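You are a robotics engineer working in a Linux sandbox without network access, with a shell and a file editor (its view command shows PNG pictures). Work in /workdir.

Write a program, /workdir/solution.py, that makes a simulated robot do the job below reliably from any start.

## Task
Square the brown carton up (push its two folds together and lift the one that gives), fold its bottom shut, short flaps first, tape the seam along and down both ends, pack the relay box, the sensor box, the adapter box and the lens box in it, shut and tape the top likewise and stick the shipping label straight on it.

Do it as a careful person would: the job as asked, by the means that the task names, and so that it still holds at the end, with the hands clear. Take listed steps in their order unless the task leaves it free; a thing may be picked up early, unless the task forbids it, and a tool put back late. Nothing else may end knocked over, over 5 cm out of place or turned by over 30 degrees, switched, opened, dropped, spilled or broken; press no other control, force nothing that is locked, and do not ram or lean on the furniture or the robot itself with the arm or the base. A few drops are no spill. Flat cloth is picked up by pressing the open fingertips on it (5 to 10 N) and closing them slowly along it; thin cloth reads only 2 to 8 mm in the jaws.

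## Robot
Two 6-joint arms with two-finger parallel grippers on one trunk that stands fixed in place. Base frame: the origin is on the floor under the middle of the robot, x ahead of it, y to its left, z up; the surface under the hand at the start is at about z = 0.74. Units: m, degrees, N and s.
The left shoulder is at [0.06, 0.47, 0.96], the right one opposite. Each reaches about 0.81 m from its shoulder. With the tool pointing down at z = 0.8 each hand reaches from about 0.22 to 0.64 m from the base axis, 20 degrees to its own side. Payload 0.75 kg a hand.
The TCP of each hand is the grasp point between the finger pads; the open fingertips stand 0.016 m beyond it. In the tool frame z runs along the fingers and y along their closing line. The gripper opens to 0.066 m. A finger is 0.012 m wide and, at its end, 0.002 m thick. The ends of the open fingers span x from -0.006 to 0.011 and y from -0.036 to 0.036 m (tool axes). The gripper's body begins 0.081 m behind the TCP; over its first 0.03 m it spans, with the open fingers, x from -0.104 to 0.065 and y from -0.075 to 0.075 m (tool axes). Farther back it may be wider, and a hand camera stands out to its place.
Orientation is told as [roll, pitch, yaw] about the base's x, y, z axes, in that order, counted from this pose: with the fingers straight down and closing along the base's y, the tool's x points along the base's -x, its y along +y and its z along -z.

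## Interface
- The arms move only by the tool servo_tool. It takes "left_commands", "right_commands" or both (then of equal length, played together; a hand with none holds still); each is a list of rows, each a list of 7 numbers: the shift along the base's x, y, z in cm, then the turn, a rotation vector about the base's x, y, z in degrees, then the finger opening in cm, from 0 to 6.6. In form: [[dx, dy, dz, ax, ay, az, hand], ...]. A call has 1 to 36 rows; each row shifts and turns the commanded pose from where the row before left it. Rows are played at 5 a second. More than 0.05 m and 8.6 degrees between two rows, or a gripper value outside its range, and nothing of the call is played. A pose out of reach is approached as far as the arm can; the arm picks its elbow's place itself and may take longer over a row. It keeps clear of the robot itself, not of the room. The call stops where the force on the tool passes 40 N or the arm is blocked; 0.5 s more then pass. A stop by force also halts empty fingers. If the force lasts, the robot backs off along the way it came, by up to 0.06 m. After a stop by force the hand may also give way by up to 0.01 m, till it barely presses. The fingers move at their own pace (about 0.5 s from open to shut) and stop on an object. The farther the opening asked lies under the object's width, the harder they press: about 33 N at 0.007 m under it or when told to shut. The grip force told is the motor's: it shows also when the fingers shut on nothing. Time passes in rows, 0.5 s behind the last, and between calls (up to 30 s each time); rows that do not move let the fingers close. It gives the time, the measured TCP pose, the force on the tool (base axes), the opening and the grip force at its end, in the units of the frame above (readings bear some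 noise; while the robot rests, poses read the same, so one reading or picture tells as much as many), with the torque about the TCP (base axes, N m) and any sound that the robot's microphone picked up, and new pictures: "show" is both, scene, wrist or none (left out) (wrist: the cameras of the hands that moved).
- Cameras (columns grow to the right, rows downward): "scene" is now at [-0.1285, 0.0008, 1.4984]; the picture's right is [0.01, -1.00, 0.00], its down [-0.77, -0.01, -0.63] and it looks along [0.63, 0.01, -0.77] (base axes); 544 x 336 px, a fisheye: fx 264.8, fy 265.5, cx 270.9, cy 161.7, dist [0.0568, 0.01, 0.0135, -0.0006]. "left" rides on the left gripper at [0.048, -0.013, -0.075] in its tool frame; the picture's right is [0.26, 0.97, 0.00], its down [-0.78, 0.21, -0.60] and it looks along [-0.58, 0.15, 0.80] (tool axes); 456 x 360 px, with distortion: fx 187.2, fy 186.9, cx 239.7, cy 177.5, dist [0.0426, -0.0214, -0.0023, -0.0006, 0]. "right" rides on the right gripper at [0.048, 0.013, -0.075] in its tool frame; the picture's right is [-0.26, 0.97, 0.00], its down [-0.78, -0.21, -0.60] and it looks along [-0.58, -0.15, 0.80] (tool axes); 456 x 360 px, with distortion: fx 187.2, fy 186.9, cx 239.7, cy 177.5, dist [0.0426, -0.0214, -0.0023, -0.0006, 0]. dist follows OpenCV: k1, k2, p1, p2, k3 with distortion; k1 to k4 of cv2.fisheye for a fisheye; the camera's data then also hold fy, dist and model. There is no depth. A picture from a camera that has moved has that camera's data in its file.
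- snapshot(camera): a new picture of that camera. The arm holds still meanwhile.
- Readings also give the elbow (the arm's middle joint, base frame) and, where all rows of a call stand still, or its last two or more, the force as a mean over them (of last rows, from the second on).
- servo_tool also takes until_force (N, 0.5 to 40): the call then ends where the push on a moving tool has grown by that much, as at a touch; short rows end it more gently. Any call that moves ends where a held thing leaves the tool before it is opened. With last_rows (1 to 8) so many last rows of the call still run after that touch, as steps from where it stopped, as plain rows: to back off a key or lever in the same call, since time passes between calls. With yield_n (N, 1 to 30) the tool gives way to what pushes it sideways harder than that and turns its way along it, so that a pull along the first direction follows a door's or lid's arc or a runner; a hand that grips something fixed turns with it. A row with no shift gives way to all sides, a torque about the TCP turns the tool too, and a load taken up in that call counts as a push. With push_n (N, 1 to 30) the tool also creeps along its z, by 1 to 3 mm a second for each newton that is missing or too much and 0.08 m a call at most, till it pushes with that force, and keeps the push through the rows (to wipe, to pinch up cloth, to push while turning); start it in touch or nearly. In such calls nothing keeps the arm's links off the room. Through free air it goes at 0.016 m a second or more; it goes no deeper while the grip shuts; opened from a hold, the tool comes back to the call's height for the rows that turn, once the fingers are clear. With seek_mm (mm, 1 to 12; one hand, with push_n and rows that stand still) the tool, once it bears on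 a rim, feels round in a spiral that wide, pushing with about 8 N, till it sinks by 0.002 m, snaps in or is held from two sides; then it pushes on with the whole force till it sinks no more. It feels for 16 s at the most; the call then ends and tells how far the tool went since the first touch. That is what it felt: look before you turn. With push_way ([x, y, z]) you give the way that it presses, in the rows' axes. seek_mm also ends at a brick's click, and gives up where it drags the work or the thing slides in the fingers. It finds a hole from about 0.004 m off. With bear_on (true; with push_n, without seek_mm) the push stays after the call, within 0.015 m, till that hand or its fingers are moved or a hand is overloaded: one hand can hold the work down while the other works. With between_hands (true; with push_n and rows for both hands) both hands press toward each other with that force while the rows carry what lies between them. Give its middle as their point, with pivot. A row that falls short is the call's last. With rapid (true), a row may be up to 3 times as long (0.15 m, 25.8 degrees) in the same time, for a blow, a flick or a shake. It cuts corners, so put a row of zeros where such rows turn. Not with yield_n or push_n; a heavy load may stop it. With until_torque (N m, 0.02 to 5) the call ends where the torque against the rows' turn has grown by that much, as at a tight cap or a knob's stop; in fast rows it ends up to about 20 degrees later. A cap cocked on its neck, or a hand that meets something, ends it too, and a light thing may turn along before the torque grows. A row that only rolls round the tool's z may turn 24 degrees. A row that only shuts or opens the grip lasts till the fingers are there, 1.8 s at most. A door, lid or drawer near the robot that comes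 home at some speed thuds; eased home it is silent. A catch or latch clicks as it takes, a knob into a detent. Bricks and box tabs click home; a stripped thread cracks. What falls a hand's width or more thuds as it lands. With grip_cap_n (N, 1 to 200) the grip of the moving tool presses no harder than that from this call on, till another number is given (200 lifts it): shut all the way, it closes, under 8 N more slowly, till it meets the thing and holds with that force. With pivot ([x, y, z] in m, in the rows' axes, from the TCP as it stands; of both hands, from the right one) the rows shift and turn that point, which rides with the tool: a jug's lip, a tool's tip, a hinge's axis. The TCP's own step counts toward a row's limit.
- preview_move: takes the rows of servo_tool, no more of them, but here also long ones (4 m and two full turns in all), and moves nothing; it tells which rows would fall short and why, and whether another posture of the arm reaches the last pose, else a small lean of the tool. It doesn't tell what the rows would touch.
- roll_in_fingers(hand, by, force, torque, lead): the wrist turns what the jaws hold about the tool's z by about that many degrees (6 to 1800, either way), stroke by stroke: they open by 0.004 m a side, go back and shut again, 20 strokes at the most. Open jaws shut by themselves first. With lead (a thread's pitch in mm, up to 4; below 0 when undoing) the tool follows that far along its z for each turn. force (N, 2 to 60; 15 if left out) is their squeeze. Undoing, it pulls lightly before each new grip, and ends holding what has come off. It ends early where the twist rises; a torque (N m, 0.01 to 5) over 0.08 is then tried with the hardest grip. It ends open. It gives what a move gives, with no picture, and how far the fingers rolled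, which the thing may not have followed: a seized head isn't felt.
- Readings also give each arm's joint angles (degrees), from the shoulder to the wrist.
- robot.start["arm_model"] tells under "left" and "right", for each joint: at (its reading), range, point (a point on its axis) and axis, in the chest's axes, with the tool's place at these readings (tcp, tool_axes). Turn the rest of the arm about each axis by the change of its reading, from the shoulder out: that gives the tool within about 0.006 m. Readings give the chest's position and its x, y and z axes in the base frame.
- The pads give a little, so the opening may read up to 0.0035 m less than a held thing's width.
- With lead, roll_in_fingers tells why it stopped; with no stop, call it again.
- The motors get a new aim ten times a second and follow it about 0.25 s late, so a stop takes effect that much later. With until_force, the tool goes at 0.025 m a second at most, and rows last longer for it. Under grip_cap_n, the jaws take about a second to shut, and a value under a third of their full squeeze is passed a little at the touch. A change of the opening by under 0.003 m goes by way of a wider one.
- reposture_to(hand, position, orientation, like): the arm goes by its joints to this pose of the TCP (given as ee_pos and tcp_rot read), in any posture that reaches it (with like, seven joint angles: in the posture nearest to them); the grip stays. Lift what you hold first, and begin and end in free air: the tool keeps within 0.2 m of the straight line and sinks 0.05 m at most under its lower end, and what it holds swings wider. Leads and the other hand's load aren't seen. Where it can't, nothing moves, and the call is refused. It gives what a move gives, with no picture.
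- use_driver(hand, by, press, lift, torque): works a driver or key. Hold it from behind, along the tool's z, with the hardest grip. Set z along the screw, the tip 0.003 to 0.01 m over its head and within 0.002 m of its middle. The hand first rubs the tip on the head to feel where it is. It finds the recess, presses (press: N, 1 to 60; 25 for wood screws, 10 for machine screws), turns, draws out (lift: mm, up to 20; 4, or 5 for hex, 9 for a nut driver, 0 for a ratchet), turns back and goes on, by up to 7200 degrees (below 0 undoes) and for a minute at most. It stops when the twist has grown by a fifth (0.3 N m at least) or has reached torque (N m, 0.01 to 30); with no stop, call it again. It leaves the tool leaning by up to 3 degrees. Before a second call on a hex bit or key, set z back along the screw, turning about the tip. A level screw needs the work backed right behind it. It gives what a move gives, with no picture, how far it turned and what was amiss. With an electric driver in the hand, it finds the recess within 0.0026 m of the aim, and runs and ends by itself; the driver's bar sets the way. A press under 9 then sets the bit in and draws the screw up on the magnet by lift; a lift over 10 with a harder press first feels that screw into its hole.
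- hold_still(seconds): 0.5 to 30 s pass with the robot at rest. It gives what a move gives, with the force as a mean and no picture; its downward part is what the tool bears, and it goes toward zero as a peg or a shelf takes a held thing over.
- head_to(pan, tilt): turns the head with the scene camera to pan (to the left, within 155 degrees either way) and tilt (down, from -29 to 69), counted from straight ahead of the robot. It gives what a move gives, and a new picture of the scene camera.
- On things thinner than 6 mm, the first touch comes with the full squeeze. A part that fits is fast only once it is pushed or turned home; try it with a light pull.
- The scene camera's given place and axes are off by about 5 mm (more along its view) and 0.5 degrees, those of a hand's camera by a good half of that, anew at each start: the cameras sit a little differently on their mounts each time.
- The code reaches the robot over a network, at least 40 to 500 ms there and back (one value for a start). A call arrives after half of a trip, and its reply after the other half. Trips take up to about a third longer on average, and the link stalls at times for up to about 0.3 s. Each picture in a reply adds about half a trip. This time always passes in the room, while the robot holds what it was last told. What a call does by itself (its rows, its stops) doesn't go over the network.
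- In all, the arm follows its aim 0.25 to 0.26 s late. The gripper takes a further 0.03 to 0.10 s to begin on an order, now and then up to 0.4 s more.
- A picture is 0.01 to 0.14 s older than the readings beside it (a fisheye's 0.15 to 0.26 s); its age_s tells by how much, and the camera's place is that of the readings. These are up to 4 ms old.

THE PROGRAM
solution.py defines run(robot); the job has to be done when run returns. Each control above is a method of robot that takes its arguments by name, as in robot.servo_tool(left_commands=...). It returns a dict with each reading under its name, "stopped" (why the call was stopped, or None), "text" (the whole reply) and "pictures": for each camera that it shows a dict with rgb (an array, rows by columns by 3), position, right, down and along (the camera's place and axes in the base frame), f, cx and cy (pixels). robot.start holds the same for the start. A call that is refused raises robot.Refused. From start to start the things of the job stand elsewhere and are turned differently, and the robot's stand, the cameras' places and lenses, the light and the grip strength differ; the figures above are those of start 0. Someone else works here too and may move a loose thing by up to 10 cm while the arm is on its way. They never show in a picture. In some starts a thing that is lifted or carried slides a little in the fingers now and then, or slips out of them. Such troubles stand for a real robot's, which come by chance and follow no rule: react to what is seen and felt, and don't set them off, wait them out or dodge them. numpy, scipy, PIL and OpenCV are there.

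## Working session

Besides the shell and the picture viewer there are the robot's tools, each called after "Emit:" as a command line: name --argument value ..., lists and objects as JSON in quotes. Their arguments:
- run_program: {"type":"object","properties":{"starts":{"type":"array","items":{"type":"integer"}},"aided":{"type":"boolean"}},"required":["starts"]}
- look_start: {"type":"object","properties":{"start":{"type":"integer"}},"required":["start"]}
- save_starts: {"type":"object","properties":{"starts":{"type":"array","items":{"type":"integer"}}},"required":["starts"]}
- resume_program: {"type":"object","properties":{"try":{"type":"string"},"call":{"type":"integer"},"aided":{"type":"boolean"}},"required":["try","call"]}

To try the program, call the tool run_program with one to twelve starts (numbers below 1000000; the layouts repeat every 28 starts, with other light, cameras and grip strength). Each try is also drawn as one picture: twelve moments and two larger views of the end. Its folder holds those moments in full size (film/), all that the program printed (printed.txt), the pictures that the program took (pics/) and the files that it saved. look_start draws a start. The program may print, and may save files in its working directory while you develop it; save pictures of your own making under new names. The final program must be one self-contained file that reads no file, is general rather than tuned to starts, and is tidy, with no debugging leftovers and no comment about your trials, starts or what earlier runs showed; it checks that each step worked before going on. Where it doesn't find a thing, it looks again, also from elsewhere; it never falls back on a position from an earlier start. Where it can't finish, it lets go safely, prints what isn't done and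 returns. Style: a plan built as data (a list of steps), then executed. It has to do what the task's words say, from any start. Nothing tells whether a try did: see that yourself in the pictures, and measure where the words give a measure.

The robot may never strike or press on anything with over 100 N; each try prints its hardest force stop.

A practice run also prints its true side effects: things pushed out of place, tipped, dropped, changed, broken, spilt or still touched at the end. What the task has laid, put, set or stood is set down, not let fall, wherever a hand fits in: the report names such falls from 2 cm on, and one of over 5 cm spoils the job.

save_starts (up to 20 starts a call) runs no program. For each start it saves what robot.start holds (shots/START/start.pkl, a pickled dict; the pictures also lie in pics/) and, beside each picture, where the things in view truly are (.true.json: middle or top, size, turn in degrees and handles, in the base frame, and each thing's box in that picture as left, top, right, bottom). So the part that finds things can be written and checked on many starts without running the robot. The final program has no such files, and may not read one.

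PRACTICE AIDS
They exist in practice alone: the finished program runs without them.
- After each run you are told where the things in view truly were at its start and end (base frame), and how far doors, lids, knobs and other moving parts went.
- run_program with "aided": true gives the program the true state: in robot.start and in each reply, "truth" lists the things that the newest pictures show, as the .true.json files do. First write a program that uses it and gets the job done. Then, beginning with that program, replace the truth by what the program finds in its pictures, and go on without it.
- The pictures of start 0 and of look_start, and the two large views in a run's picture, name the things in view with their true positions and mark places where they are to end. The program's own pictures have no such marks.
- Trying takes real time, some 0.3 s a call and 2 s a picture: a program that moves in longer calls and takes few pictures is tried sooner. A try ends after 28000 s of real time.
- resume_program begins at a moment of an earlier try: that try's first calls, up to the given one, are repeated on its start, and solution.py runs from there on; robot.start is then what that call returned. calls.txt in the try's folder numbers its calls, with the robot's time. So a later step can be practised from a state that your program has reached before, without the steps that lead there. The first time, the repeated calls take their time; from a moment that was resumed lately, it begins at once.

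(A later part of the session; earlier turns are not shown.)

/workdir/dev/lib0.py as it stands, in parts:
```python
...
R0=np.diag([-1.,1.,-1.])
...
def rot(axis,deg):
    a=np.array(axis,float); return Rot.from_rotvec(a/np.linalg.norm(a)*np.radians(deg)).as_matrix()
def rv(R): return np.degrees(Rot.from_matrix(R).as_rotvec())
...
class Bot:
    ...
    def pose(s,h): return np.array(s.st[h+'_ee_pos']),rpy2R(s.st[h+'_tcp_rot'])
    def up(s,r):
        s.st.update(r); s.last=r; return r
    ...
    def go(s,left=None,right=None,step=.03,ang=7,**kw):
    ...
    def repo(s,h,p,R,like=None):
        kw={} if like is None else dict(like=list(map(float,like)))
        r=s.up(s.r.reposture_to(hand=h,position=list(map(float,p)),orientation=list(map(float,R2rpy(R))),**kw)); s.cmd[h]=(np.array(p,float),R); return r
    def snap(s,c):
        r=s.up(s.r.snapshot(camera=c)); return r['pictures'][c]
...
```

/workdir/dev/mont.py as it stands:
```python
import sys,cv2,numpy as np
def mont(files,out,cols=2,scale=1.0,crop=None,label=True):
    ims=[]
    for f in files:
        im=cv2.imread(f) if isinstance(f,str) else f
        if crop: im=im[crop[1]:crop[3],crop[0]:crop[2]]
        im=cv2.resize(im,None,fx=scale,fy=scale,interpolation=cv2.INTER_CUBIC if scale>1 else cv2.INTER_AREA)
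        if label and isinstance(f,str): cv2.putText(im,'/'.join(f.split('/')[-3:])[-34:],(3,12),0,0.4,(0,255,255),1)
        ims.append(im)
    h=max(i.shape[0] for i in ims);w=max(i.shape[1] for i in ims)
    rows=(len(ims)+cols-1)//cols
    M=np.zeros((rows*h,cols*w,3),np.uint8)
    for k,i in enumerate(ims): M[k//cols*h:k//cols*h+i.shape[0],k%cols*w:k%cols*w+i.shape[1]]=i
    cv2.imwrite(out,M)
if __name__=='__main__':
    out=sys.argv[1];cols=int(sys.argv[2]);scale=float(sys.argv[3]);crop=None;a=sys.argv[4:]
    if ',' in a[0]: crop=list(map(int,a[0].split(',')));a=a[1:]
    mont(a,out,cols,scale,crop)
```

View /workdir/view/a.png

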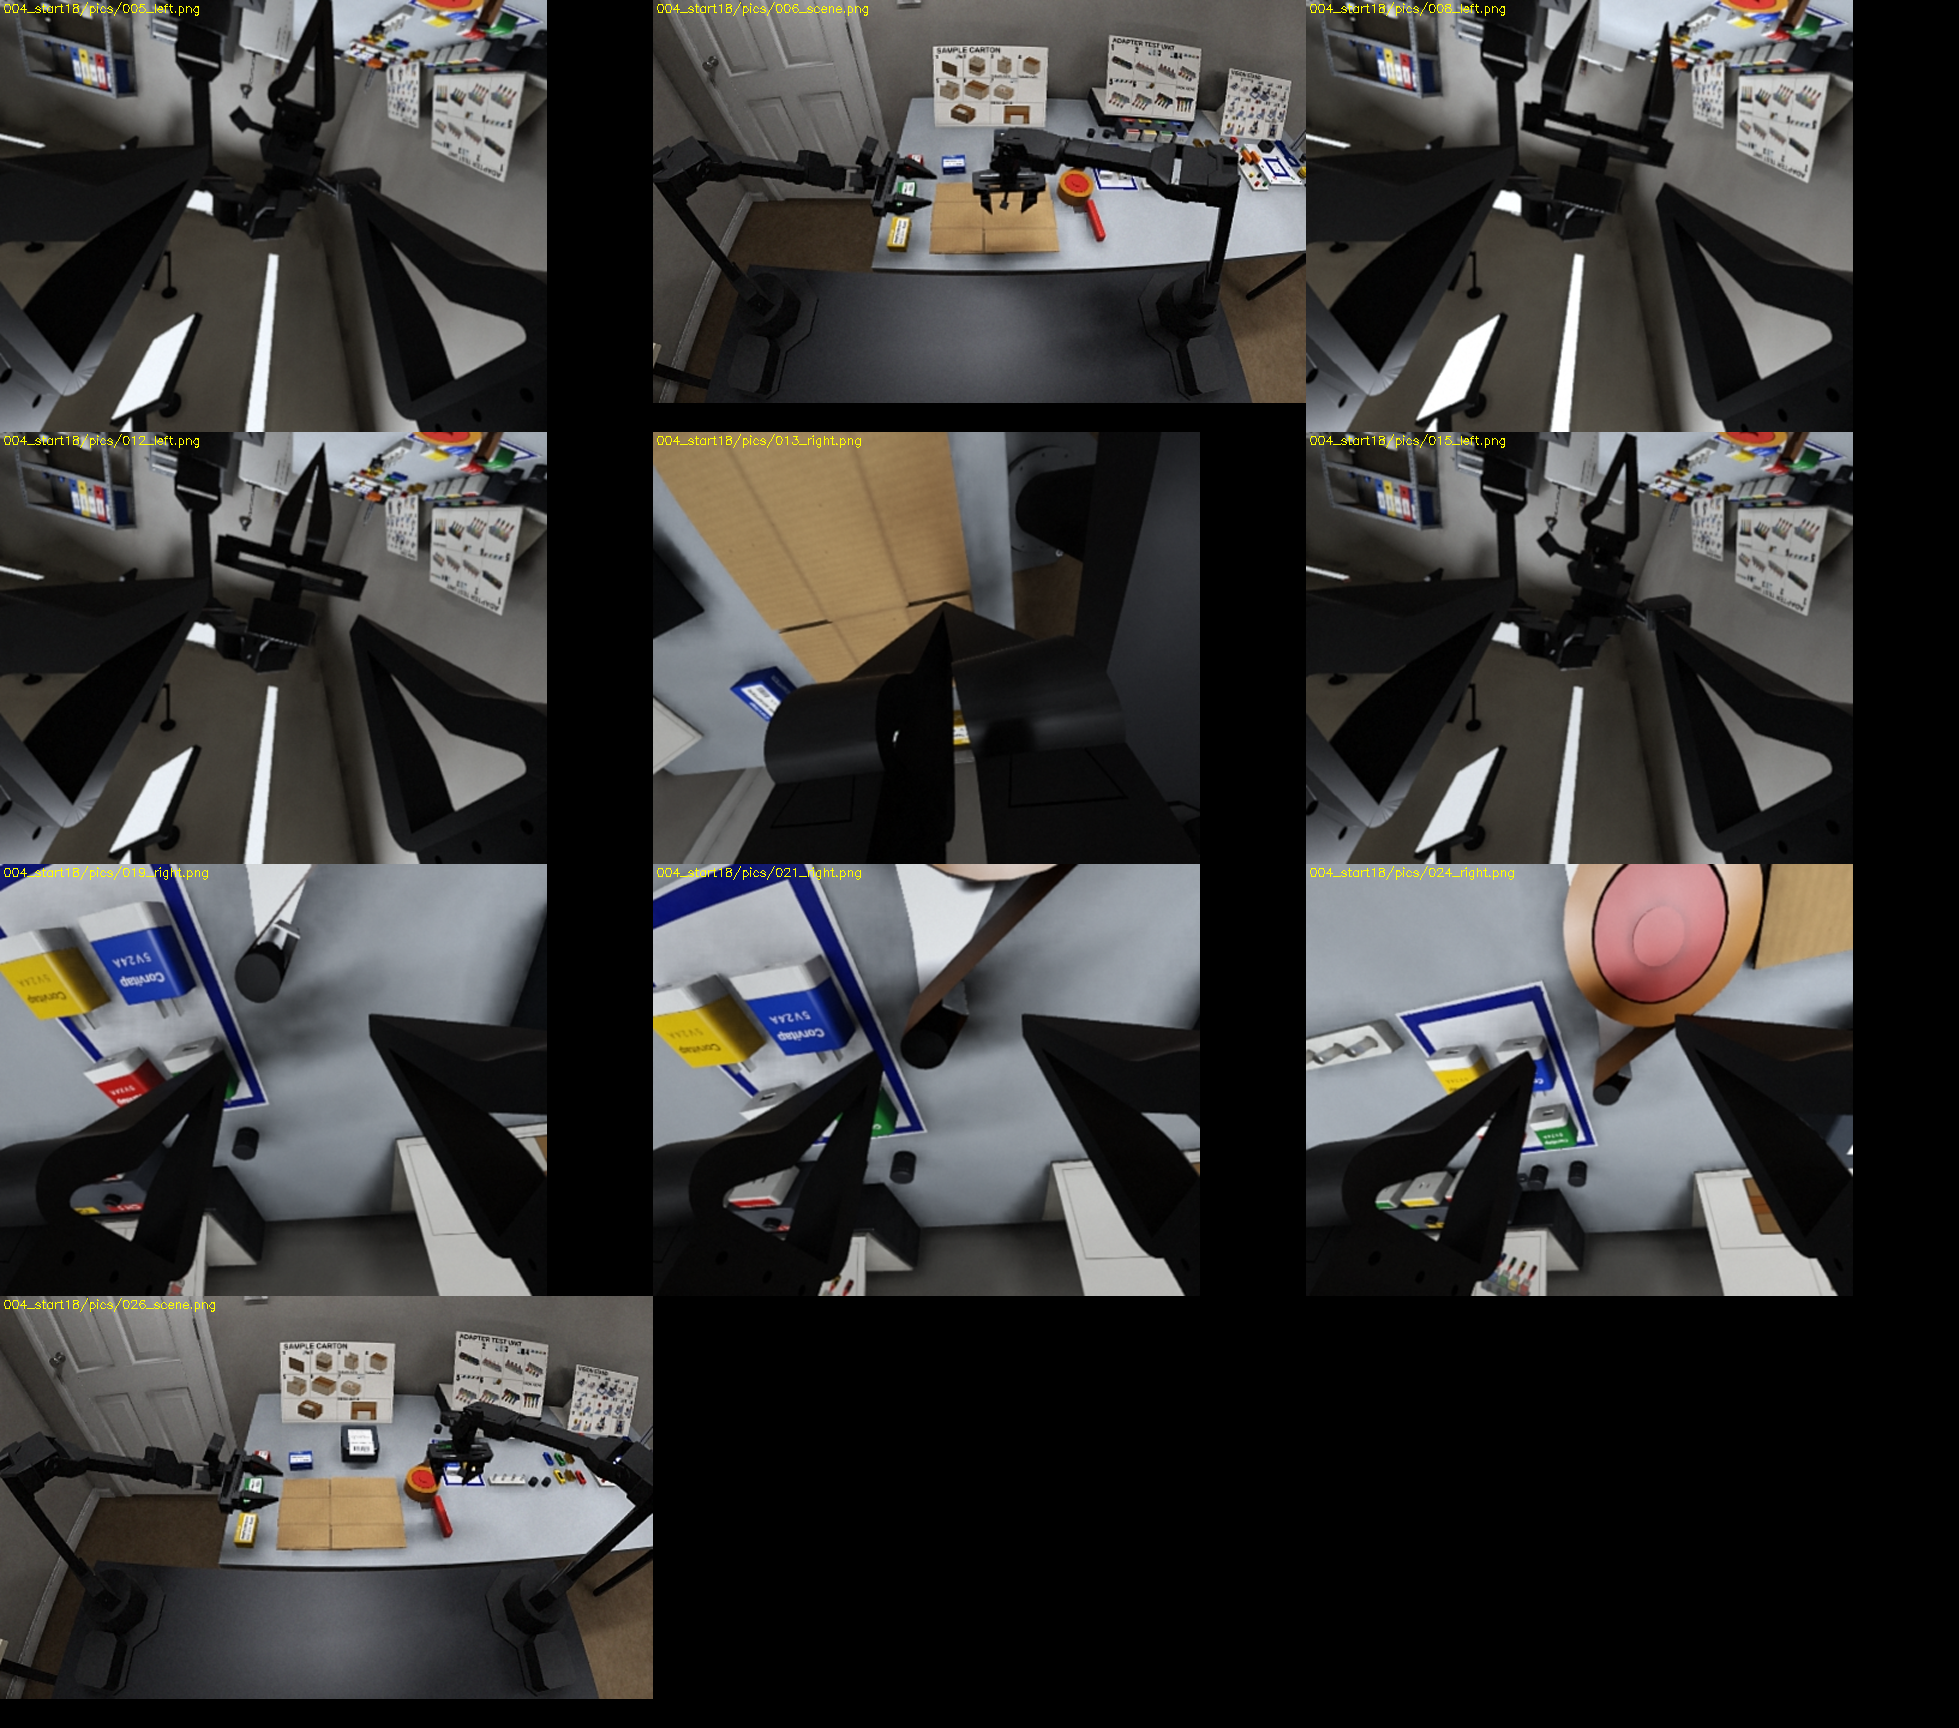

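```bash
cd /workdir; cat > dev/cam.py <<'E'
import numpy as np, cv2, json
def load(f):
    c=json.load(open(f[:-4]+'.json')); c['rgb']=cv2.imread(f)[:,:,::-1].copy(); return c
def project(c,P):
    P=np.asarray(P,float); q=(P-np.array(c['position']))@np.array([c['right'],c['down'],c['along']]).T
    x,y,z=q[...,0],q[...,1],q[...,2]; d=c['dist']
    if c['model']=='fisheye':
        r=np.hypot(x,y)+1e-12; t=np.arctan2(r,z); td=t*(1+d[0]*t**2+d[1]*t**4+d[2]*t**6+d[3]*t**8); u,v=x*td/r,y*td/r
    else:
        z=np.maximum(z,1e-4);x=x/z;y=y/z;r2=np.minimum(x*x+y*y,3.2);k=1+d[0]*r2+d[1]*r2**2+d[4]*r2**3
        u=x*k+2*d[2]*x*y+d[3]*(r2+2*x*x);v=y*k+d[2]*(r2+2*y*y)+2*d[3]*x*y
    return np.stack([c['f']*u+c['cx'],c['fy']*v+c['cy']],-1)
def ray(c,uv):
    uv=np.asarray(uv,float).reshape(-1,1,2);K=np.array([[c['f'],0,c['cx']],[0,c['fy'],c['cy']],[0,0,1]])
    n=(cv2.fisheye.undistortPoints(uv,K,np.array(c['dist'],float)) if c['model']=='fisheye' else cv2.undistortPoints(uv,K,np.array(c['dist'],float))).reshape(-1,2)
    d=np.c_[n,np.ones(len(n))]@np.array([c['right'],c['down'],c['along']]); return d/np.linalg.norm(d,axis=1)[:,None]
def onz(c,uv,z):
    d=ray(c,uv);p=np.array(c['position']);return p+d*((z-p[2])/d[:,2])[:,None]
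def ortho(c,z,x0,x1,y0,y1,res=.001,grid=0):
    X,Y=np.meshgrid(np.arange(x1,x0,-res),np.arange(y1,y0,-res),indexing='ij')
    uv=project(c,np.stack([X,Y,0*X+z],-1)).astype(np.float32)
    im=cv2.remap(c['rgb'],uv[...,0],uv[...,1],cv2.INTER_CUBIC)[:,:,::-1].copy()
    if grid:
        for x in np.arange(np.ceil(x0/grid)*grid,x1,grid):
            r=int(round((x1-x)/res));cv2.putText(im,f'{x*1000:.0f}',(0,r),0,.35,(0,255,0),1)
            for y in np.arange(np.ceil(y0/grid)*grid,y1,grid):
                k=int(round((y1-y)/res));cv2.circle(im,(k,r),1,(0,255,0),-1);cv2.putText(im,f'{y*1000:.0f}',(k-10,im.shape[0]-3),0,.35,(0,255,0),1)
    return im
E
python3 - <<'E'
import sys;sys.path.insert(0,'dev')
from cam import *;from mont import mont
d='runs/004_start18/pics/'
ims=[ortho(load(d+'019_right.png'),.795,.53,.64,-.38,-.27,.00025,.02),ortho(load(d+'021_right.png'),.795,.53,.64,-.38,-.27,.00025,.02),ortho(load(d+'019_right.png'),.742,.53,.64,-.38,-.27,.00025,.02),
ortho(load('runs/003_start18/pics/006_right.png'),.797,.29,.64,-.42,-.22,.0008,.04),ortho(load('runs/003_start18/pics/006_right.png'),.742,.29,.64,-.42,-.22,.0008,.04),ortho(load(d+'026_scene.png'),.797,.29,.64,-.42,-.22,.0008,.04)]
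mont(ims,'view/a.png',3,1)
E
```

```text
(no output)
```

View /workdir/view/a.png

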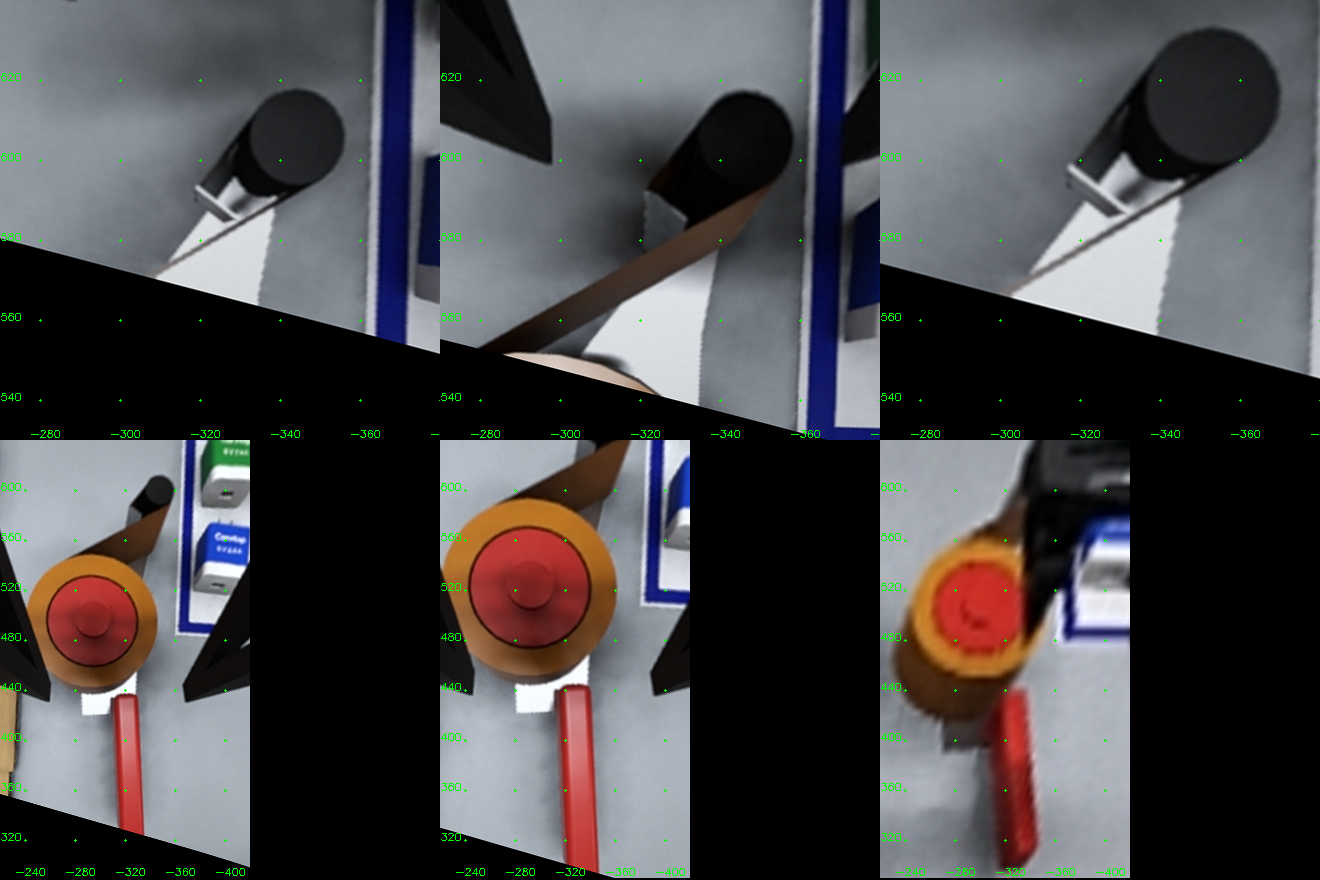

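```bash
cd /workdir
cat >> dev/lib0.py <<'E'
def tr(b,cam='scene',names=None):
    b.snap(cam); T={t['name'].replace('brown carton','c').strip():t for t in b.st.get('truth',[])}
    out=[]
    for n,t in T.items():
        if names is None and not n.startswith('c'): continue
        if names is not None and not any(k in n for k in names): continue
        if 'now' in t: out.append(f"{''.join(w[:2] for w in n.split()[1:3])}:{t['now']:.0f}")
        else: out.append(f"{n}:{t.get('centre',t.get('top'))} yaw{t['yaw']:.0f} tilt{t.get('tilt')}")
    print('   T',' '.join(out)); return T
def tip(p,R): return np.array(p,float)-R@np.array([.0025,0,.016])
def rep2(b,h,tag=''):
    p,R=b.pose(h)
    print(f"{tag} #{b.st['clock']:.1f} {h[0]} tip={np.round((p+R@np.array([.0025,0,.016]))*1000,1)} dp={np.round((p-b.cmd[h][0])*1000,1)} dR={np.round(rv(R@b.cmd[h][1].T),1)} F={b.st[h+'_wrist_force']} gap={b.st[h+'_finger_gap']} q={[round(x) for x in b.st[h+'_joint angles']]}")
def RR(h,a,lean=0):
    return rot([0,1,0],-lean)@rot([1,0,0],a if h=='right' else -a)@R0
E
cat > dev/e3.py <<'E'
def run(robot):
    b=Bot(robot)
    b.up(robot.head_to(pan=0,tilt=50))
    Rl,Rr=RR('left',22),RR('right',22)
    x=.40
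    b.go(left=[(tip([x,.15,.85],Rl),Rl,0),(tip([x,.15,.77],Rl),Rl,0)],right=[(tip([x,-.238,.9],Rr),Rr,0),(tip([x,-.238,.77],Rr),Rr,0)])
    rep2(b,'left');rep2(b,'right')
    b.go(left=[(tip([x,.15,.735],Rl),Rl,0)],right=[(tip([x,-.238,.735],Rr),Rr,0)],step=.008)
    rep2(b,'left');rep2(b,'right');tr(b);b.snap('left');b.snap('right')
    b.go(left=[(tip([x,.125,.738],Rl),Rl,0)],right=[(tip([x,-.215,.742],Rr),Rr,0)],step=.008)
    rep2(b,'left');rep2(b,'right');tr(b)
    for th in [10,20,35,50,65,80,90]:
        t=np.radians(th)
        Rl,Rr=RR('left',22+max(0,th-40)*.4),RR('right',22+th*.3)
        b.go(left=[(tip([x,.125,.738+max(0,th-50)*.0005],Rl),Rl,0,5)],right=[(tip([x,-.075-.15*np.cos(t)+.01,.742+.15*np.sin(t)-th*.0002],Rr),Rr,0,5)],step=.008)
        rep2(b,'left',th);rep2(b,'right',th);tr(b)
    b.go(left=[(b.cmd['left'][0]+[0,.04,.04],None)],right=[(b.cmd['right'][0]+[0,-.08,.02],None)],step=.008)
    tr(b);robot.hold_still(seconds=5);tr(b)
E
cat dev/lib0.py dev/e3.py > solution.py
```

```text
(no output)
```

Emit:
run_program --starts '[18]' --aided true

```text
start 18: the program ran to its end; ended at 29 s after 26 calls; force stops 1, the hardest at 40 N; side effects: none; picture: runs/005_start18/film.png
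truly, at the start (base frame, m): brown carton middle [0.41, 0.03, 0.742], turned -90.0 degrees; relay box middle [0.47, 0.22, 0.755], turned 3.0 degrees; brown carton inside top [0.365, 0.03, 0.818], turned -90.0 degrees; sensor box middle [0.335, 0.22, 0.756], turned -2.0 degrees; adapter box middle [0.605, 0.08, 0.757], turned -86.0 degrees; lens box middle [0.595, 0.21, 0.762], turned -5.0 degrees; shipping label middle [0.635, -0.115, 0.815], turned -90.0 degrees; brown carton back bottom flap middle [0.321, -0.12, 0.751], turned to 0.0 degrees (shut 90.0, open 0.0); brown carton back wall middle [0.41, -0.12, 0.751], turned to 178.0 degrees (shut 90.0, open 0.0); brown carton front bottom flap middle [0.321, 0.03, 0.742], turned to 0.0 degrees (shut 90.0, open 0.0); brown carton back top flap middle [0.499, -0.12, 0.751], turned to 0.0 degrees (shut 90.0, open 0.0); brown carton left bottom flap middle [0.325, 0.06, 0.748], turned to 0.0 degrees (shut 90.0, open 0.0); brown carton left wall middle [0.41, 0.06, 0.748], turned to 2.0 degrees (shut 90.0, open 0.0); brown carton front top flap middle [0.499, 0.03, 0.742], turned to 0.0 degrees (shut 90.0, open 0.0); red tape gun middle [0.459, -0.313, 0.769], turned 5.0 degrees; brown carton left top flap middle [0.495, 0.06, 0.748], turned to 0.0 degrees (shut 90.0, open 0.0)
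truly, at the end (base frame, m): brown carton middle [0.415, 0.016, 0.742], turned -86.0 degrees; relay box middle [0.47, 0.22, 0.755], turned 3.0 degrees; brown carton inside top [0.371, 0.013, 0.818], turned -86.0 degrees; sensor box middle [0.335, 0.22, 0.756], turned -2.0 degrees; adapter box middle [0.605, 0.08, 0.757], turned -86.0 degrees; lens box middle [0.595, 0.21, 0.762], turned -5.0 degrees; shipping label middle [0.635, -0.115, 0.815], turned -90.0 degrees; brown carton left wall middle [0.413, 0.046, 0.748], turned to 2.0 degrees (shut 90.0, open 0.0); brown carton back wall middle [0.426, -0.133, 0.751], turned to 178.0 degrees (shut 90.0, open 0.0); brown carton back bottom flap middle [0.337, -0.14, 0.751], turned to 0.3 degrees (shut 90.0, open 0.0); brown carton left bottom flap middle [0.328, 0.04, 0.748], turned to 0.1 degrees (shut 90.0, open 0.0); brown carton left top flap middle [0.498, 0.052, 0.748], turned to 0.1 degrees (shut 90.0, open 0.0); brown carton back top flap middle [0.514, -0.127, 0.751], turned to 0.3 degrees (shut 90.0, open 0.0); brown carton front bottom flap middle [0.327, 0.01, 0.742], turned to 0.1 degrees (shut 90.0, open 0.0); red tape gun middle [0.459, -0.313, 0.769], turned 5.0 degrees; label feeder middle [0.661, -0.115, 0.777], turned -90.0 degrees
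truly, parts that move: brown carton back bottom flap turns from 90 (shut) to 0 (open) degrees: 0 at the start, 0 to 0.3 on the way, 0.3 at the end; brown carton back wall turns from 90 (shut) to 0 (open) degrees: 178 at the start, 178 to 178 on the way, 178 at the end; brown carton front bottom flap turns from 90 (shut) to 0 (open) degrees: 0 at the start, -0.1 to 0.1 on the way, 0.1 at the end; brown carton back top flap turns from 90 (shut) to 0 (open) degrees: 0 at the start, 0 to 0.3 on the way, 0.3 at the end; brown carton left bottom flap turns from 90 (shut) to 0 (open) degrees: 0 at the start, 0 to 0.1 on the way, 0.1 at the end; brown carton left wall turns from 90 (shut) to 0 (open) degrees: 2 at the start, 2 to 2 on the way, 2 at the end; brown carton front top flap turns from 90 (shut) to 0 (open) degrees: 0 at the start, 0 to 0 on the way, 0 at the end; brown carton left top flap turns from 90 (shut) to 0 (open) degrees: 0 at the start, 0 to 0.1 on the way, 0.1 at the end
  1.3] F=[-5.8, 18.6, 12.4] gap=0.0 q=[36, 36, 0, 102, 32, 32, 11]
35 #12.4 r tip=[ 400.5 -218.7  803.3] dp=[  0.7 -30.2 -17.4] dR=[-2.7  1.5 -1.5] F=[-1.1, -27.2, -2.7] gap=0.0 q=[23, 23, 0, 115, 46, 40, -11]
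   T c:[0.414, 0.032, 0.758] yaw-90 tilt9 c inside:[0.369, 0.043, 0.834] yaw-90 tiltNone lewa:2 riwa:2 lebo:0 ribo:-0 bawa:178 leto:0 frbo:0 babo:0
STOP stopped in row 5 (right hand): the force on the tool passed its limit at 40 N (the readings are from after the stop); the commanded pose is now the measured one
50 #14.1 l tip=[407.1 139.8 744.4] dp=[0. 0. 0.] dR=[0. 0. 0.] F=[-4.9, 1.8, 0.3] gap=0.0 q=[35, 36, 0, 103, 39, 32, 5]
50 #14.1 r tip=[ 413.2 -215.1  821.9] dp=[0. 0. 0.] dR=[0. 0. 0.] F=[-1.6, -1.7, -0.6] gap=0.0 q=[22, 22, 0, 113, 48, 41, -11]
   T c:[0.418, 0.032, 0.743] yaw-88 tilt1 c inside:[0.373, 0.03, 0.819] yaw-88 tiltNone lewa:2 lebo:0 riwa:2 leto:0 bawa:178 ribo:0 frbo:0 babo:0
65 #17.1 l tip=[403.1 121.9 751.7] dp=[ 2.9 -3.1  6.2] dR=[-0.  -0.9 -0.2] F=[3.2, -2.2, 2.6] gap=0.0 q=[34, 36, 0, 104, 55, 32, -12]
65 #17.1 r tip=[ 397.5 -130.2  859.7] dp=[-2.5 -1.8 -5.2] dR=[-0.3  0.6 -0.5] F=[-6.5, -5.0, -2.1] gap=0.0 q=[30, 22, 0, 109, 58, 42, -11]
   T c:[0.415, 0.016, 0.742] yaw-86 tilt0 c inside:[0.371, 0.013, 0.818] yaw-86 tiltNone lewa:2 lebo:0 bawa:178 leto:0 riwa:2 babo:0 ribo:0 frbo:0 bato:0
80 #19.0 l tip=[402.1 123.1 755.5] dp=[ 1.9 -2.   2.6] dR=[ 0.1 -0.8 -0.1] F=[2.7, -1.8, 0.2] gap=0.0 q=[32, 36, 0, 107, 69, 34, -27]
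80 #19.0 r tip=[397.1 -91.9 874.5] dp=[-2.9 -0.8  0.8] dR=[ 0.1  0.1 -0.2] F=[-10.9, -9.2, 3.0] gap=0.0 q=[33, 23, 0, 106, 64, 42, -13]
   T c:[0.415, 0.016, 0.742] yaw-86 tilt0 c inside:[0.371, 0.013, 0.818] yaw-86 tiltNone lewa:2 lebo:0 leto:0 bawa:178 frbo:0 babo:0 riwa:2 ribo:0 bato:0
90 #20.6 l tip=[402.4 123.4 760.5] dp=[ 2.3 -1.7  2.6] dR=[ 0.4 -0.5  0.1] F=[5.4, -3.6, 0.1] gap=0.0 q=[31, 36, 0, 108, 75, 36, -34]
90 #20.6 r tip=[398.8 -66.3 874.6] dp=[-1.2 -1.2  0.6] dR=[-0.2  0.  -0.1] F=[-11.2, -9.1, 2.5] gap=0.0 q=[35, 26, 0, 103, 69, 41, -15]
   T c:[0.415, 0.016, 0.742] yaw-86 tilt0 c inside:[0.371, 0.013, 0.818] yaw-86 tiltNone lewa:2 lebo:0 leto:0 bawa:178 frbo:0 babo:0 riwa:2 ribo:0 bato:0
   T c:[0.415, 0.016, 0.742] yaw-86 tilt0 c inside:[0.371, 0.013, 0.818] yaw-86 tiltNone lewa:2 bawa:178 riwa:2 babo:0 ribo:0 lebo:0 leto:0 bato:0 frbo:0
   T c:[0.415, 0.016, 0.742] yaw-86 tilt0 c inside:[0.371, 0.013, 0.818] yaw-86 tiltNone lewa:2 bawa:178 riwa:2 babo:0 ribo:0 lebo:0 leto:0 bato:0 frbo:0
```

```bash
cd /workdir; d=$(ls -d runs/* | tail -1); head -14 $d/printed.txt; python3 dev/mont.py view/a.png 4 1.5 170,90,400,240 $(ls $d/pics/*scene.png | tail -n +3)
```

```text
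 #4.2 l tip=[401.  150.4 777.6] dp=[0.8 0.4 7.7] dR=[ 0.1 -0.6  0.4] F=[3.6, -2.2, 4.6] gap=0.0 q=[35, 30, 0, 104, 31, 36, 12]
 #4.2 r tip=[ 399.9 -238.   781.1] dp=[-0.2 -0.2 11. ] dR=[ 1.  -0.5  0.1] F=[2.7, 1.5, 4.0] gap=0.0 q=[23, 24, 0, 116, 37, 36, -6]
 #5.8 l tip=[400.1 150.5 744. ] dp=[-0.1  0.6  9. ] dR=[-0.2 -0.6  0.2] F=[-0.1, 2.4, 13.0] gap=0.0 q=[35, 35, 0, 105, 35, 32, 6]
 #5.8 r tip=[ 399.5 -237.8  745.2] dp=[-0.6 -0.1 10.1] dR=[ 1.1 -0.4 -0.2] F=[2.5, 0.4, 4.5] gap=0.0 q=[23, 30, 0, 116, 43, 32, -13]
   T c:[0.41, 0.03, 0.742] yaw-90 tilt0 c inside:[0.365, 0.03, 0.818] yaw-90 tiltNone lewa:2 lebo:0 bawa:178 leto:0 babo:0 frbo:0 bato:0 frto:0
 #7.4 l tip=[403.7 137.5 743.8] dp=[ 3.4 12.5  5.9] dR=[ 0.3 -0.5  1.2] F=[-11.8, 18.2, 11.2] gap=0.0 q=[36, 36, 0, 102, 33, 32, 11]
 #7.4 r tip=[ 396.8 -224.1  747.2] dp=[-3.3 -9.2  5.2] dR=[ 0.4 -0.  -0.6] F=[-10.3, -12.1, 5.9] gap=0.0 q=[26, 30, 0, 114, 40, 32, -8]
   T c:[0.411, 0.03, 0.742] yaw-90 tilt0 c inside:[0.367, 0.03, 0.819] yaw-90 tiltNone lewa:2 riwa:2 ribo:-0 lebo:0 bawa:178 leto:0 babo:0 frbo:0
10 #9.1 l tip=[404.2 136.9 743.9] dp=[ 3.9 11.9  6. ] dR=[ 0.3 -0.6  1.1] F=[-8.5, 18.0, 11.2] gap=0.0 q=[36, 36, 0, 102, 32, 32, 11]
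10 #9.1 r tip=[ 395.8 -224.8  755.1] dp=[ -3.9 -11.9 -10.9] dR=[-0.8  1.4 -0.9] F=[11.1, -4.1, -9.1] gap=0.0 q=[25, 29, 0, 114, 42, 34, -9]
   T c:[0.411, 0.029, 0.744] yaw-90 tilt1 c inside:[0.367, 0.031, 0.821] yaw-90 tiltNone lewa:2 riwa:2 ribo:-0 lebo:0 bawa:178 leto:0 babo:0 frbo:0
20 #10.8 l tip=[404.4 137.1 743.8] dp=[ 4.1 12.   5.9] dR=[ 0.4 -0.6  1.1] F=[-8.2, 17.6, 11.9] gap=0.0 q=[36, 36, 0, 102, 32, 32, 11]
20 #10.8 r tip=[ 399.4 -223.4  776.8] dp=[ -0.5 -17.2 -12.4] dR=[-1.2  1.  -0.9] F=[11.7, -9.9, -7.6] gap=0.0 q=[23, 26, 0, 115, 44, 37, -11]
   T c:[0.412, 0.03, 0.75] yaw-90 tilt5 c inside:[0.368, 0.036, 0.827] yaw-90 tiltNone lewa:2 riwa:2 lebo:0 ribo:-0 bawa:178 leto:0 babo:0 frbo:0
```

View /workdir/view/a.png

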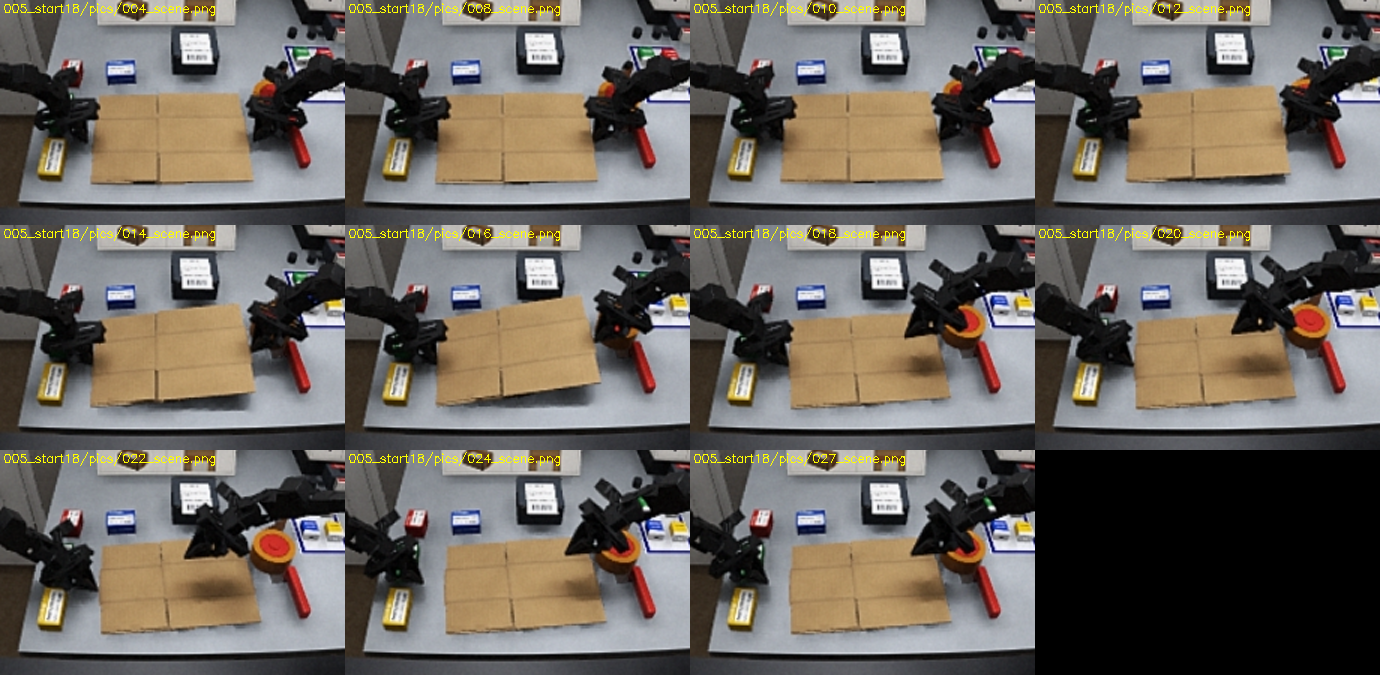

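```bash
cd /workdir; cat > dev/e3.py <<'E'
def tp(b,h):
    p,R=b.pose(h); return p+R@np.array([.0025,0,.016])
def run(robot):
    b=Bot(robot)
    b.up(robot.head_to(pan=0,tilt=50))
    for aL,aR,hz in [(35,35,0),(35,35,.006),(35,10,0),(10,10,0),(16,16,0),(28,28,0),(35,0,0)]:
        Rl,Rr=RR('left',aL),RR('right',aR)
        b.go(left=[(tip([.38,.15,.85],Rl),Rl,0)],right=[(tip([.38,-.238,.86],Rr),Rr,0)])
        T=tr(b,names=[]); c=np.array(T['c inside']['top']); a=np.radians(T['c inside']['yaw']+90)
        u=np.array([np.cos(a),np.sin(a),0]);v=np.array([-u[1],u[0],0]);c=c+u*.025;c[2]=.74;Z=np.array([0,0,1.])
        L=c+v*.105;Q=c-v*.255
        print('=====',aL,aR,hz,c,np.degrees(a))
        b.go(left=[(tip(L+v*.014+Z*.03,Rl),Rl,0)],right=[(tip(Q-v*.014+Z*.03,Rr),Rr,0)])
        b.go(left=[(tip(L+v*.014-Z*.004,Rl),Rl,0)],right=[(tip(Q-v*.014-Z*(.007-hz),Rr),Rr,0)],step=.008)
        rep2(b,'left');rep2(b,'right')
        b.go(left=[(tip(L-v*.016,Rl),Rl,0)],right=[(tip(Q+v*.02+Z*(hz-.002),Rr),Rr,0)],step=.008)
        rep2(b,'left');rep2(b,'right');tr(b,names=['c left wall'])
        b.go(right=[(tip(Q+v*.024+Z*.03,Rr),Rr,0)],step=.006)
        rep2(b,'right');T=tr(b,names=['c left wall'])
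        if T['c left wall']['now']>3: break
        b.go(right=[(tip(Q+v*.02+Z*.0,Rr),Rr,0)],step=.01)
        b.go(left=[(tip(L+v*.014+Z*.01,Rl),Rl,0)],right=[(tip(Q-v*.014+Z*.01,Rr),Rr,0)])
E
cat dev/lib0.py dev/e3.py > solution.py
```

```text
(no output)
```

Emit:
run_program --starts '[18]' --aided true

```text
start 18: the program ran to its end; ended at 74 s after 71 calls; force stops 6, the hardest at 45 N; side effects: ship sensor is still touched; picture: runs/006_start18/film.png
truly, at the start (base frame, m): brown carton middle [0.41, 0.03, 0.742], turned -90.0 degrees; relay box middle [0.47, 0.22, 0.755], turned 3.0 degrees; brown carton inside top [0.365, 0.03, 0.818], turned -90.0 degrees; sensor box middle [0.335, 0.22, 0.756], turned -2.0 degrees; adapter box middle [0.605, 0.08, 0.757], turned -86.0 degrees; lens box middle [0.595, 0.21, 0.762], turned -5.0 degrees; shipping label middle [0.635, -0.115, 0.815], turned -90.0 degrees; brown carton back bottom flap middle [0.321, -0.12, 0.751], turned to 0.0 degrees (shut 90.0, open 0.0); brown carton back wall middle [0.41, -0.12, 0.751], turned to 178.0 degrees (shut 90.0, open 0.0); brown carton front bottom flap middle [0.321, 0.03, 0.742], turned to 0.0 degrees (shut 90.0, open 0.0); brown carton back top flap middle [0.499, -0.12, 0.751], turned to 0.0 degrees (shut 90.0, open 0.0); brown carton left bottom flap middle [0.325, 0.06, 0.748], turned to 0.0 degrees (shut 90.0, open 0.0); brown carton left wall middle [0.41, 0.06, 0.748], turned to 2.0 degrees (shut 90.0, open 0.0); brown carton front top flap middle [0.499, 0.03, 0.742], turned to 0.0 degrees (shut 90.0, open 0.0); red tape gun middle [0.459, -0.313, 0.769], turned 5.0 degrees; brown carton left top flap middle [0.495, 0.06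, 0.748], turned to 0.0 degrees (shut 90.0, open 0.0)
truly, at the end (base frame, m): brown carton middle [0.423, 0.045, 0.742], turned -88.0 degrees; relay box middle [0.471, 0.219, 0.755], turned 4.0 degrees; brown carton inside top [0.379, 0.044, 0.818], turned -88.0 degrees; sensor box middle [0.324, 0.228, 0.756], turned -1.0 degrees; adapter box middle [0.605, 0.08, 0.757], turned -86.0 degrees; lens box middle [0.595, 0.21, 0.762], turned -5.0 degrees; shipping label middle [0.635, -0.115, 0.815], turned -90.0 degrees; brown carton left wall middle [0.423, 0.075, 0.748], turned to 2.0 degrees (shut 90.0, open 0.0); brown carton right bottom flap middle [0.343, -0.137, 0.744], turned to 0.1 degrees (shut 90.0, open 0.0); brown carton left bottom flap middle [0.338, 0.073, 0.748], turned to 0.0 degrees (shut 90.0, open 0.0); brown carton back wall middle [0.427, -0.105, 0.751], turned to 178.0 degrees (shut 90.0, open 0.0); red tape gun middle [0.471, -0.318, 0.769], turned -6.0 degrees; brown carton back bottom flap middle [0.339, -0.107, 0.751], turned to 0.0 degrees (shut 90.0, open 0.0); brown carton front bottom flap middle [0.335, 0.043, 0.742], turned to 0.1 degrees (shut 90.0, open 0.0); brown carton left top flap middle [0.507, 0.077, 0.748], turned to 0.0 degrees (shut 90.0, open 0.0); brown carton back top flap middle [0.516, -0.102, 0.751], turned to 0.0 degrees (shut 90.0, open 0.0)
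truly, parts that move: brown carton back bottom flap turns from 90 (shut) to 0 (open) degrees: 0 at the start, 0 to 0 on the way, 0 at the end; brown carton back wall turns from 90 (shut) to 0 (open) degrees: 178 at the start, 177.2 to 178 on the way, 178 at the end; brown carton front bottom flap turns from 90 (shut) to 0 (open) degrees: 0 at the start, 0 to 0.1 on the way, 0.1 at the end; brown carton back top flap turns from 90 (shut) to 0 (open) degrees: 0 at the start, 0 to 0 on the way, 0 at the end; brown carton left bottom flap turns from 90 (shut) to 0 (open) degrees: 0 at the start, 0 to 0 on the way, 0 at the end; brown carton left wall turns from 90 (shut) to 0 (open) degrees: 2 at the start, 2 to 2.8 on the way, 2 at the end; brown carton front top flap turns from 90 (shut) to 0 (open) degrees: 0 at the start, 0 to 0.1 on the way, 0 at the end; brown carton left top flap turns from 90 (shut) to 0 (open) degrees: 0 at the start, 0 to 0 on the way, 0 at the end
86  0.0294 0.74  ] 1.0
 #47.6 l tip=[386.3 144.3 744.8] dp=[ 2.2 -3.9  8.8] dR=[-0.7 -0.7  0.2] F=[1.6, -1.6, 4.2] gap=0.0 q=[39, 34, 0, 104, 23, 33, 20]
 #47.6 r tip=[ 394.5 -235.3  742.1] dp=[3.5 4.  9.1] dR=[ 0.6 -1.   0. ] F=[2.5, 0.5, 9.0] gap=0.0 q=[27, 30, 0, 115, 29, 30, 3]
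STOP stopped in row 5 (right hand): the force on the tool passed its limit at 40 N (the readings are from after the stop); the commanded pose is now the measured one
 #49.3 l tip=[388.2 132.6 743. ] dp=[0. 0. 0.] dR=[0. 0. 0.] F=[6.3, -2.3, 4.9] gap=0.0 q=[40, 36, 0, 100, 20, 36, 25]
 #49.3 r tip=[ 395.6 -231.8  742. ] dp=[0. 0. 0.] dR=[0. 0. 0.] F=[7.4, 2.2, 3.3] gap=0.0 q=[28, 30, 0, 113, 26, 32, 8]
   T lewa:2
 #51.3 r tip=[ 387.  -226.6  749.5] dp=[ -2.5 -24.6 -20.5] dR=[-2.4  2.3 -1.7] F=[-1.7, -20.2, -9.4] gap=0.0 q=[30, 29, 0, 112, 22, 36, 14]
   T lewa:2
   T 
===== 28 28 0 [0.391  0.0324 0.74  ] 1.0
 #58.1 l tip=[389.  148.6 745.8] dp=[-0.1 -2.6  9.8] dR=[-0.7 -0.7 -0.1] F=[-7.6, 7.7, 12.8] gap=0.0003 q=[33, 34, 0, 110, 53, 30, -12]
 #58.1 r tip=[ 392.7 -234.3  742.3] dp=[-3.   2.   9.2] dR=[ 0.7 -0.2  0.3] F=[-15.5, -9.1, 18.8] gap=0.0 q=[22, 31, 0, 118, 56, 33, -27]
STOP stopped in row 4 (right hand): the force on the tool passed its limit at 45 N (the readings are from after the stop); the commanded pose is now the measured one
 #59.2 l tip=[390.2 139.1 745.5] dp=[0. 0. 0.] dR=[0. 0. 0.] F=[8.1, -10.1, -2.0] gap=0.0 q=[34, 35, 0, 108, 52, 30, -9]
 #59.2 r tip=[ 393.3 -233.   742.6] dp=[0. 0. 0.] dR=[0. 0. 0.] F=[-0.3, -1.0, 0.4] gap=0.0 q=[22, 31, 0, 118, 54, 33, -25]
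   T lewa:2
 #61.5 r tip=[ 389.3 -213.1  751.5] dp=[ -5.3 -14.4 -18.4] dR=[-1.2  2.  -1.1] F=[-3.5, -9.2, -8.8] gap=0.0 q=[25, 30, 0, 115, 49, 34, -14]
   T lewa:2
   T 
===== 35 0 0 [0.398  0.0429 0.74  ] 2.0
 #68.2 l tip=[399.8 161.1 757.2] dp=[ 5.7 -0.3 21. ] dR=[-1.7 -1.1  0.6] F=[-7.8, 3.6, 22.8] gap=0.0 q=[28, 33, 0, 113, 69, 34, -31]
 #68.2 r tip=[ 406.2 -226.5  740.4] dp=[-1.3 -0.6  7.4] dR=[ 0.5 -0.3  0.1] F=[-9.3, -5.1, 13.1] gap=0.0 q=[35, 34, 0, 103, 0, 43, 34]
 #69.8 l tip=[396.9 147.4 746.9] dp=[ 1.9 15.6  6.9] dR=[ 0.  -0.2  0.2] F=[-17.8, 24.9, 20.3] gap=0.0 q=[30, 35, 0, 110, 66, 33, -26]
 #69.8 r tip=[ 409.8 -215.2  740.4] dp=[  3.7 -22.8   2.4] dR=[-1.4  0.4 -0.4] F=[-18.0, -28.7, 15.4] gap=0.0 q=[36, 36, 0, 98, -1, 47, 38]
   T lewa:2
 #71.6 r tip=[ 404.8 -215.5  747.3] dp=[ -0.6 -26.7 -22.8] dR=[-3.   2.1 -0.9] F=[-1.4, -15.7, -8.7] gap=0.0 q=[37, 36, 0, 97, -1, 50, 39]
   T lewa:2
```

```bash
cd /workdir; d=$(ls -d runs/* | tail -1); head -48 $d/printed.txt | cut -c1-110 | sed 's/dR=[^F]*//' ; python3 - <<'E'
import sys;sys.path.insert(0,'dev')
from mont import mont
import cv2
mont([cv2.imread('runs/005_start18/pics/005_left.png')[:200,100:400],cv2.imread('runs/005_start18/pics/006_right.png')[:200,100:400],cv2.imread('runs/004_start18/pics/012_left.png')[:150,160:330],cv2.imread('runs/004_start18/pics/015_left.png')[:150,160:330]],'view/a.png',2,2.2)
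E
```

```text
   T 
===== 35 35 0 [0.39 0.03 0.74] 0.0
 #6.6 l tip=[387.  147.4 748.5] dp=[-3.2 -1.5 12.4] F=[-8.7, 4.1, 14.2] gap=0.0 q=[31, 34,
 #6.6 r tip=[ 389.7 -239.   751.3] dp=[-0.7 -0.3 18.1] F=[-15.3, -7.1, 27.0] gap=0.0 q=[18
STOP stopped in row 4 (left hand): the force on the tool passed its limit at 40 N (the readings are from after
 #8.0 l tip=[389.9 139.1 749.5] dp=[0. 0. 0.] F=[2.1, -2.3, 0.7] gap=0.0 q=[32, 34, 0, 111, 66, 
 #8.0 r tip=[ 393.9 -229.8  747.8] dp=[0. 0. 0.] F=[6.6, 2.3, -2.2] gap=0.0 q=[19, 31, 0, 120, 7
   T lewa:2
 #10.0 r tip=[ 383.5 -216.4  753. ] dp=[ -6.2 -15.1 -16.9] F=[-2.7, -13.7, -9.2] gap=0.0 q
   T lewa:3
   T 
===== 35 35 0.006 [0.401  0.0416 0.74  ] -1.0
 #16.8 l tip=[401.4 163.1 747.4] dp=[-1.6  2.7 11.3] F=[-18.2, 17.4, 28.0] gap=0.0 q=[28, 
 #16.8 r tip=[ 392.1 -226.8  745.7] dp=[-4.2  0.5  6.6] F=[-10.6, -6.7, 10.6] gap=0.0 q=[1
STOP stopped in row 2 (left hand): the force on the tool passed its limit at 42 N (the readings are from after
 #17.7 l tip=[401.3 162.8 747.7] dp=[0. 0. 0.] F=[3.6, 0.7, 2.8] gap=0.0 q=[28, 35, 0, 111, 65, 
 #17.7 r tip=[ 394.8 -224.   745.9] dp=[0. 0. 0.] F=[6.0, 3.6, -1.2] gap=0.0 q=[20, 32, 0, 118, 
   T lewa:2
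 #19.9 r tip=[ 388.6 -197.2  755.9] dp=[ -8.   -7.6 -14. ] F=[-1.9, -2.6, -7.4] gap=0.0 q=
   T lewa:2
   T 
===== 35 10 0 [0.403  0.0541 0.74  ] -2.0
 #26.7 l tip=[406.2 173.1 747.4] dp=[-1.   0.2 11.3] F=[-18.7, 16.7, 26.4] gap=0.0 q=[26, 
 #26.7 r tip=[ 392.4 -218.7  741.3] dp=[-1.2 -3.9  8.3] F=[-5.6, -5.2, 14.0] gap=0.0 q=[33
STOP stopped in row 3 (left hand): the force on the tool passed its limit at 40 N (the readings are from after
 #27.7 l tip=[406.9 171.9 747.4] dp=[0. 0. 0.] F=[0.3, 1.1, 3.8] gap=0.0 q=[26, 35, 0, 111, 65, 
 #27.7 r tip=[ 392.6 -218.5  741.4] dp=[0. 0. 0.] F=[1.6, 0.4, 5.8] gap=0.0 q=[33, 32, 0, 109, 1
   T lewa:2
 #30.1 r tip=[ 390.7 -182.1  761. ] dp=[-4.1 -5.2 -9. ] F=[-4.6, -4.1, -4.7] gap=0.0 q=[37
   T lewa:2
   T 
===== 10 10 0 [0.383  0.0244 0.74  ] 1.0
 #37.0 l tip=[385.1 141.3 742.5] dp=[ 4.  -2.   6.5] F=[2.8, -3.2, 4.7] gap=0.0 q=[42, 36,
 #37.0 r tip=[ 390.9 -241.7  741.8] dp=[2.8 2.6 8.8] F=[3.0, 1.0, 8.7] gap=0.0 q=[30, 29, 
STOP stopped in row 5 (right hand): the force on the tool passed its limit at 40 N (the readings are from afte
 #38.9 l tip=[387.1 131.1 742.5] dp=[0. 0. 0.] F=[2.0, 0.0, 4.6] gap=0.0 q=[43, 38, 0, 95, 10, 4
 #38.9 r tip=[ 394.  -235.4  741.3] dp=[0. 0. 0.] F=[-0.3, -1.0, 4.4] gap=0.0 q=[31, 30, 0, 111,
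   T lewa:2
 #40.9 r tip=[ 383.1 -229.2  750.4] dp=[ -3.4 -22.1 -19.6] F=[-0.8, -18.3, -9.2] gap=0.0 q
   T lewa:2
   T 
===== 16 16 0 [0.386  0.0294 0.74  ] 1.0
 #47.6 l tip=[386.3 144.3 744.8] dp=[ 2.2 -3.9  8.8] F=[1.6, -1.6, 4.2] gap=0.0 q=[39, 34,
 #47.6 r tip=[ 394.5 -235.3  742.1] dp=[3.5 4.  9.1] F=[2.5, 0.5, 9.0] gap=0.0 q=[27, 30, 
STOP stopped in row 5 (right hand): the force on the tool passed its limit at 40 N (the readings are from afte
 #49.3 l tip=[388.2 132.6 743. ] dp=[0. 0. 0.] F=[6.3, -2.3, 4.9] gap=0.0 q=[40, 36, 0, 100, 20,
 #49.3 r tip=[ 395.6 -231.8  742. ] dp=[0. 0. 0.] F=[7.4, 2.2, 3.3] gap=0.0 q=[28, 30, 0, 113, 2
   T lewa:2
```

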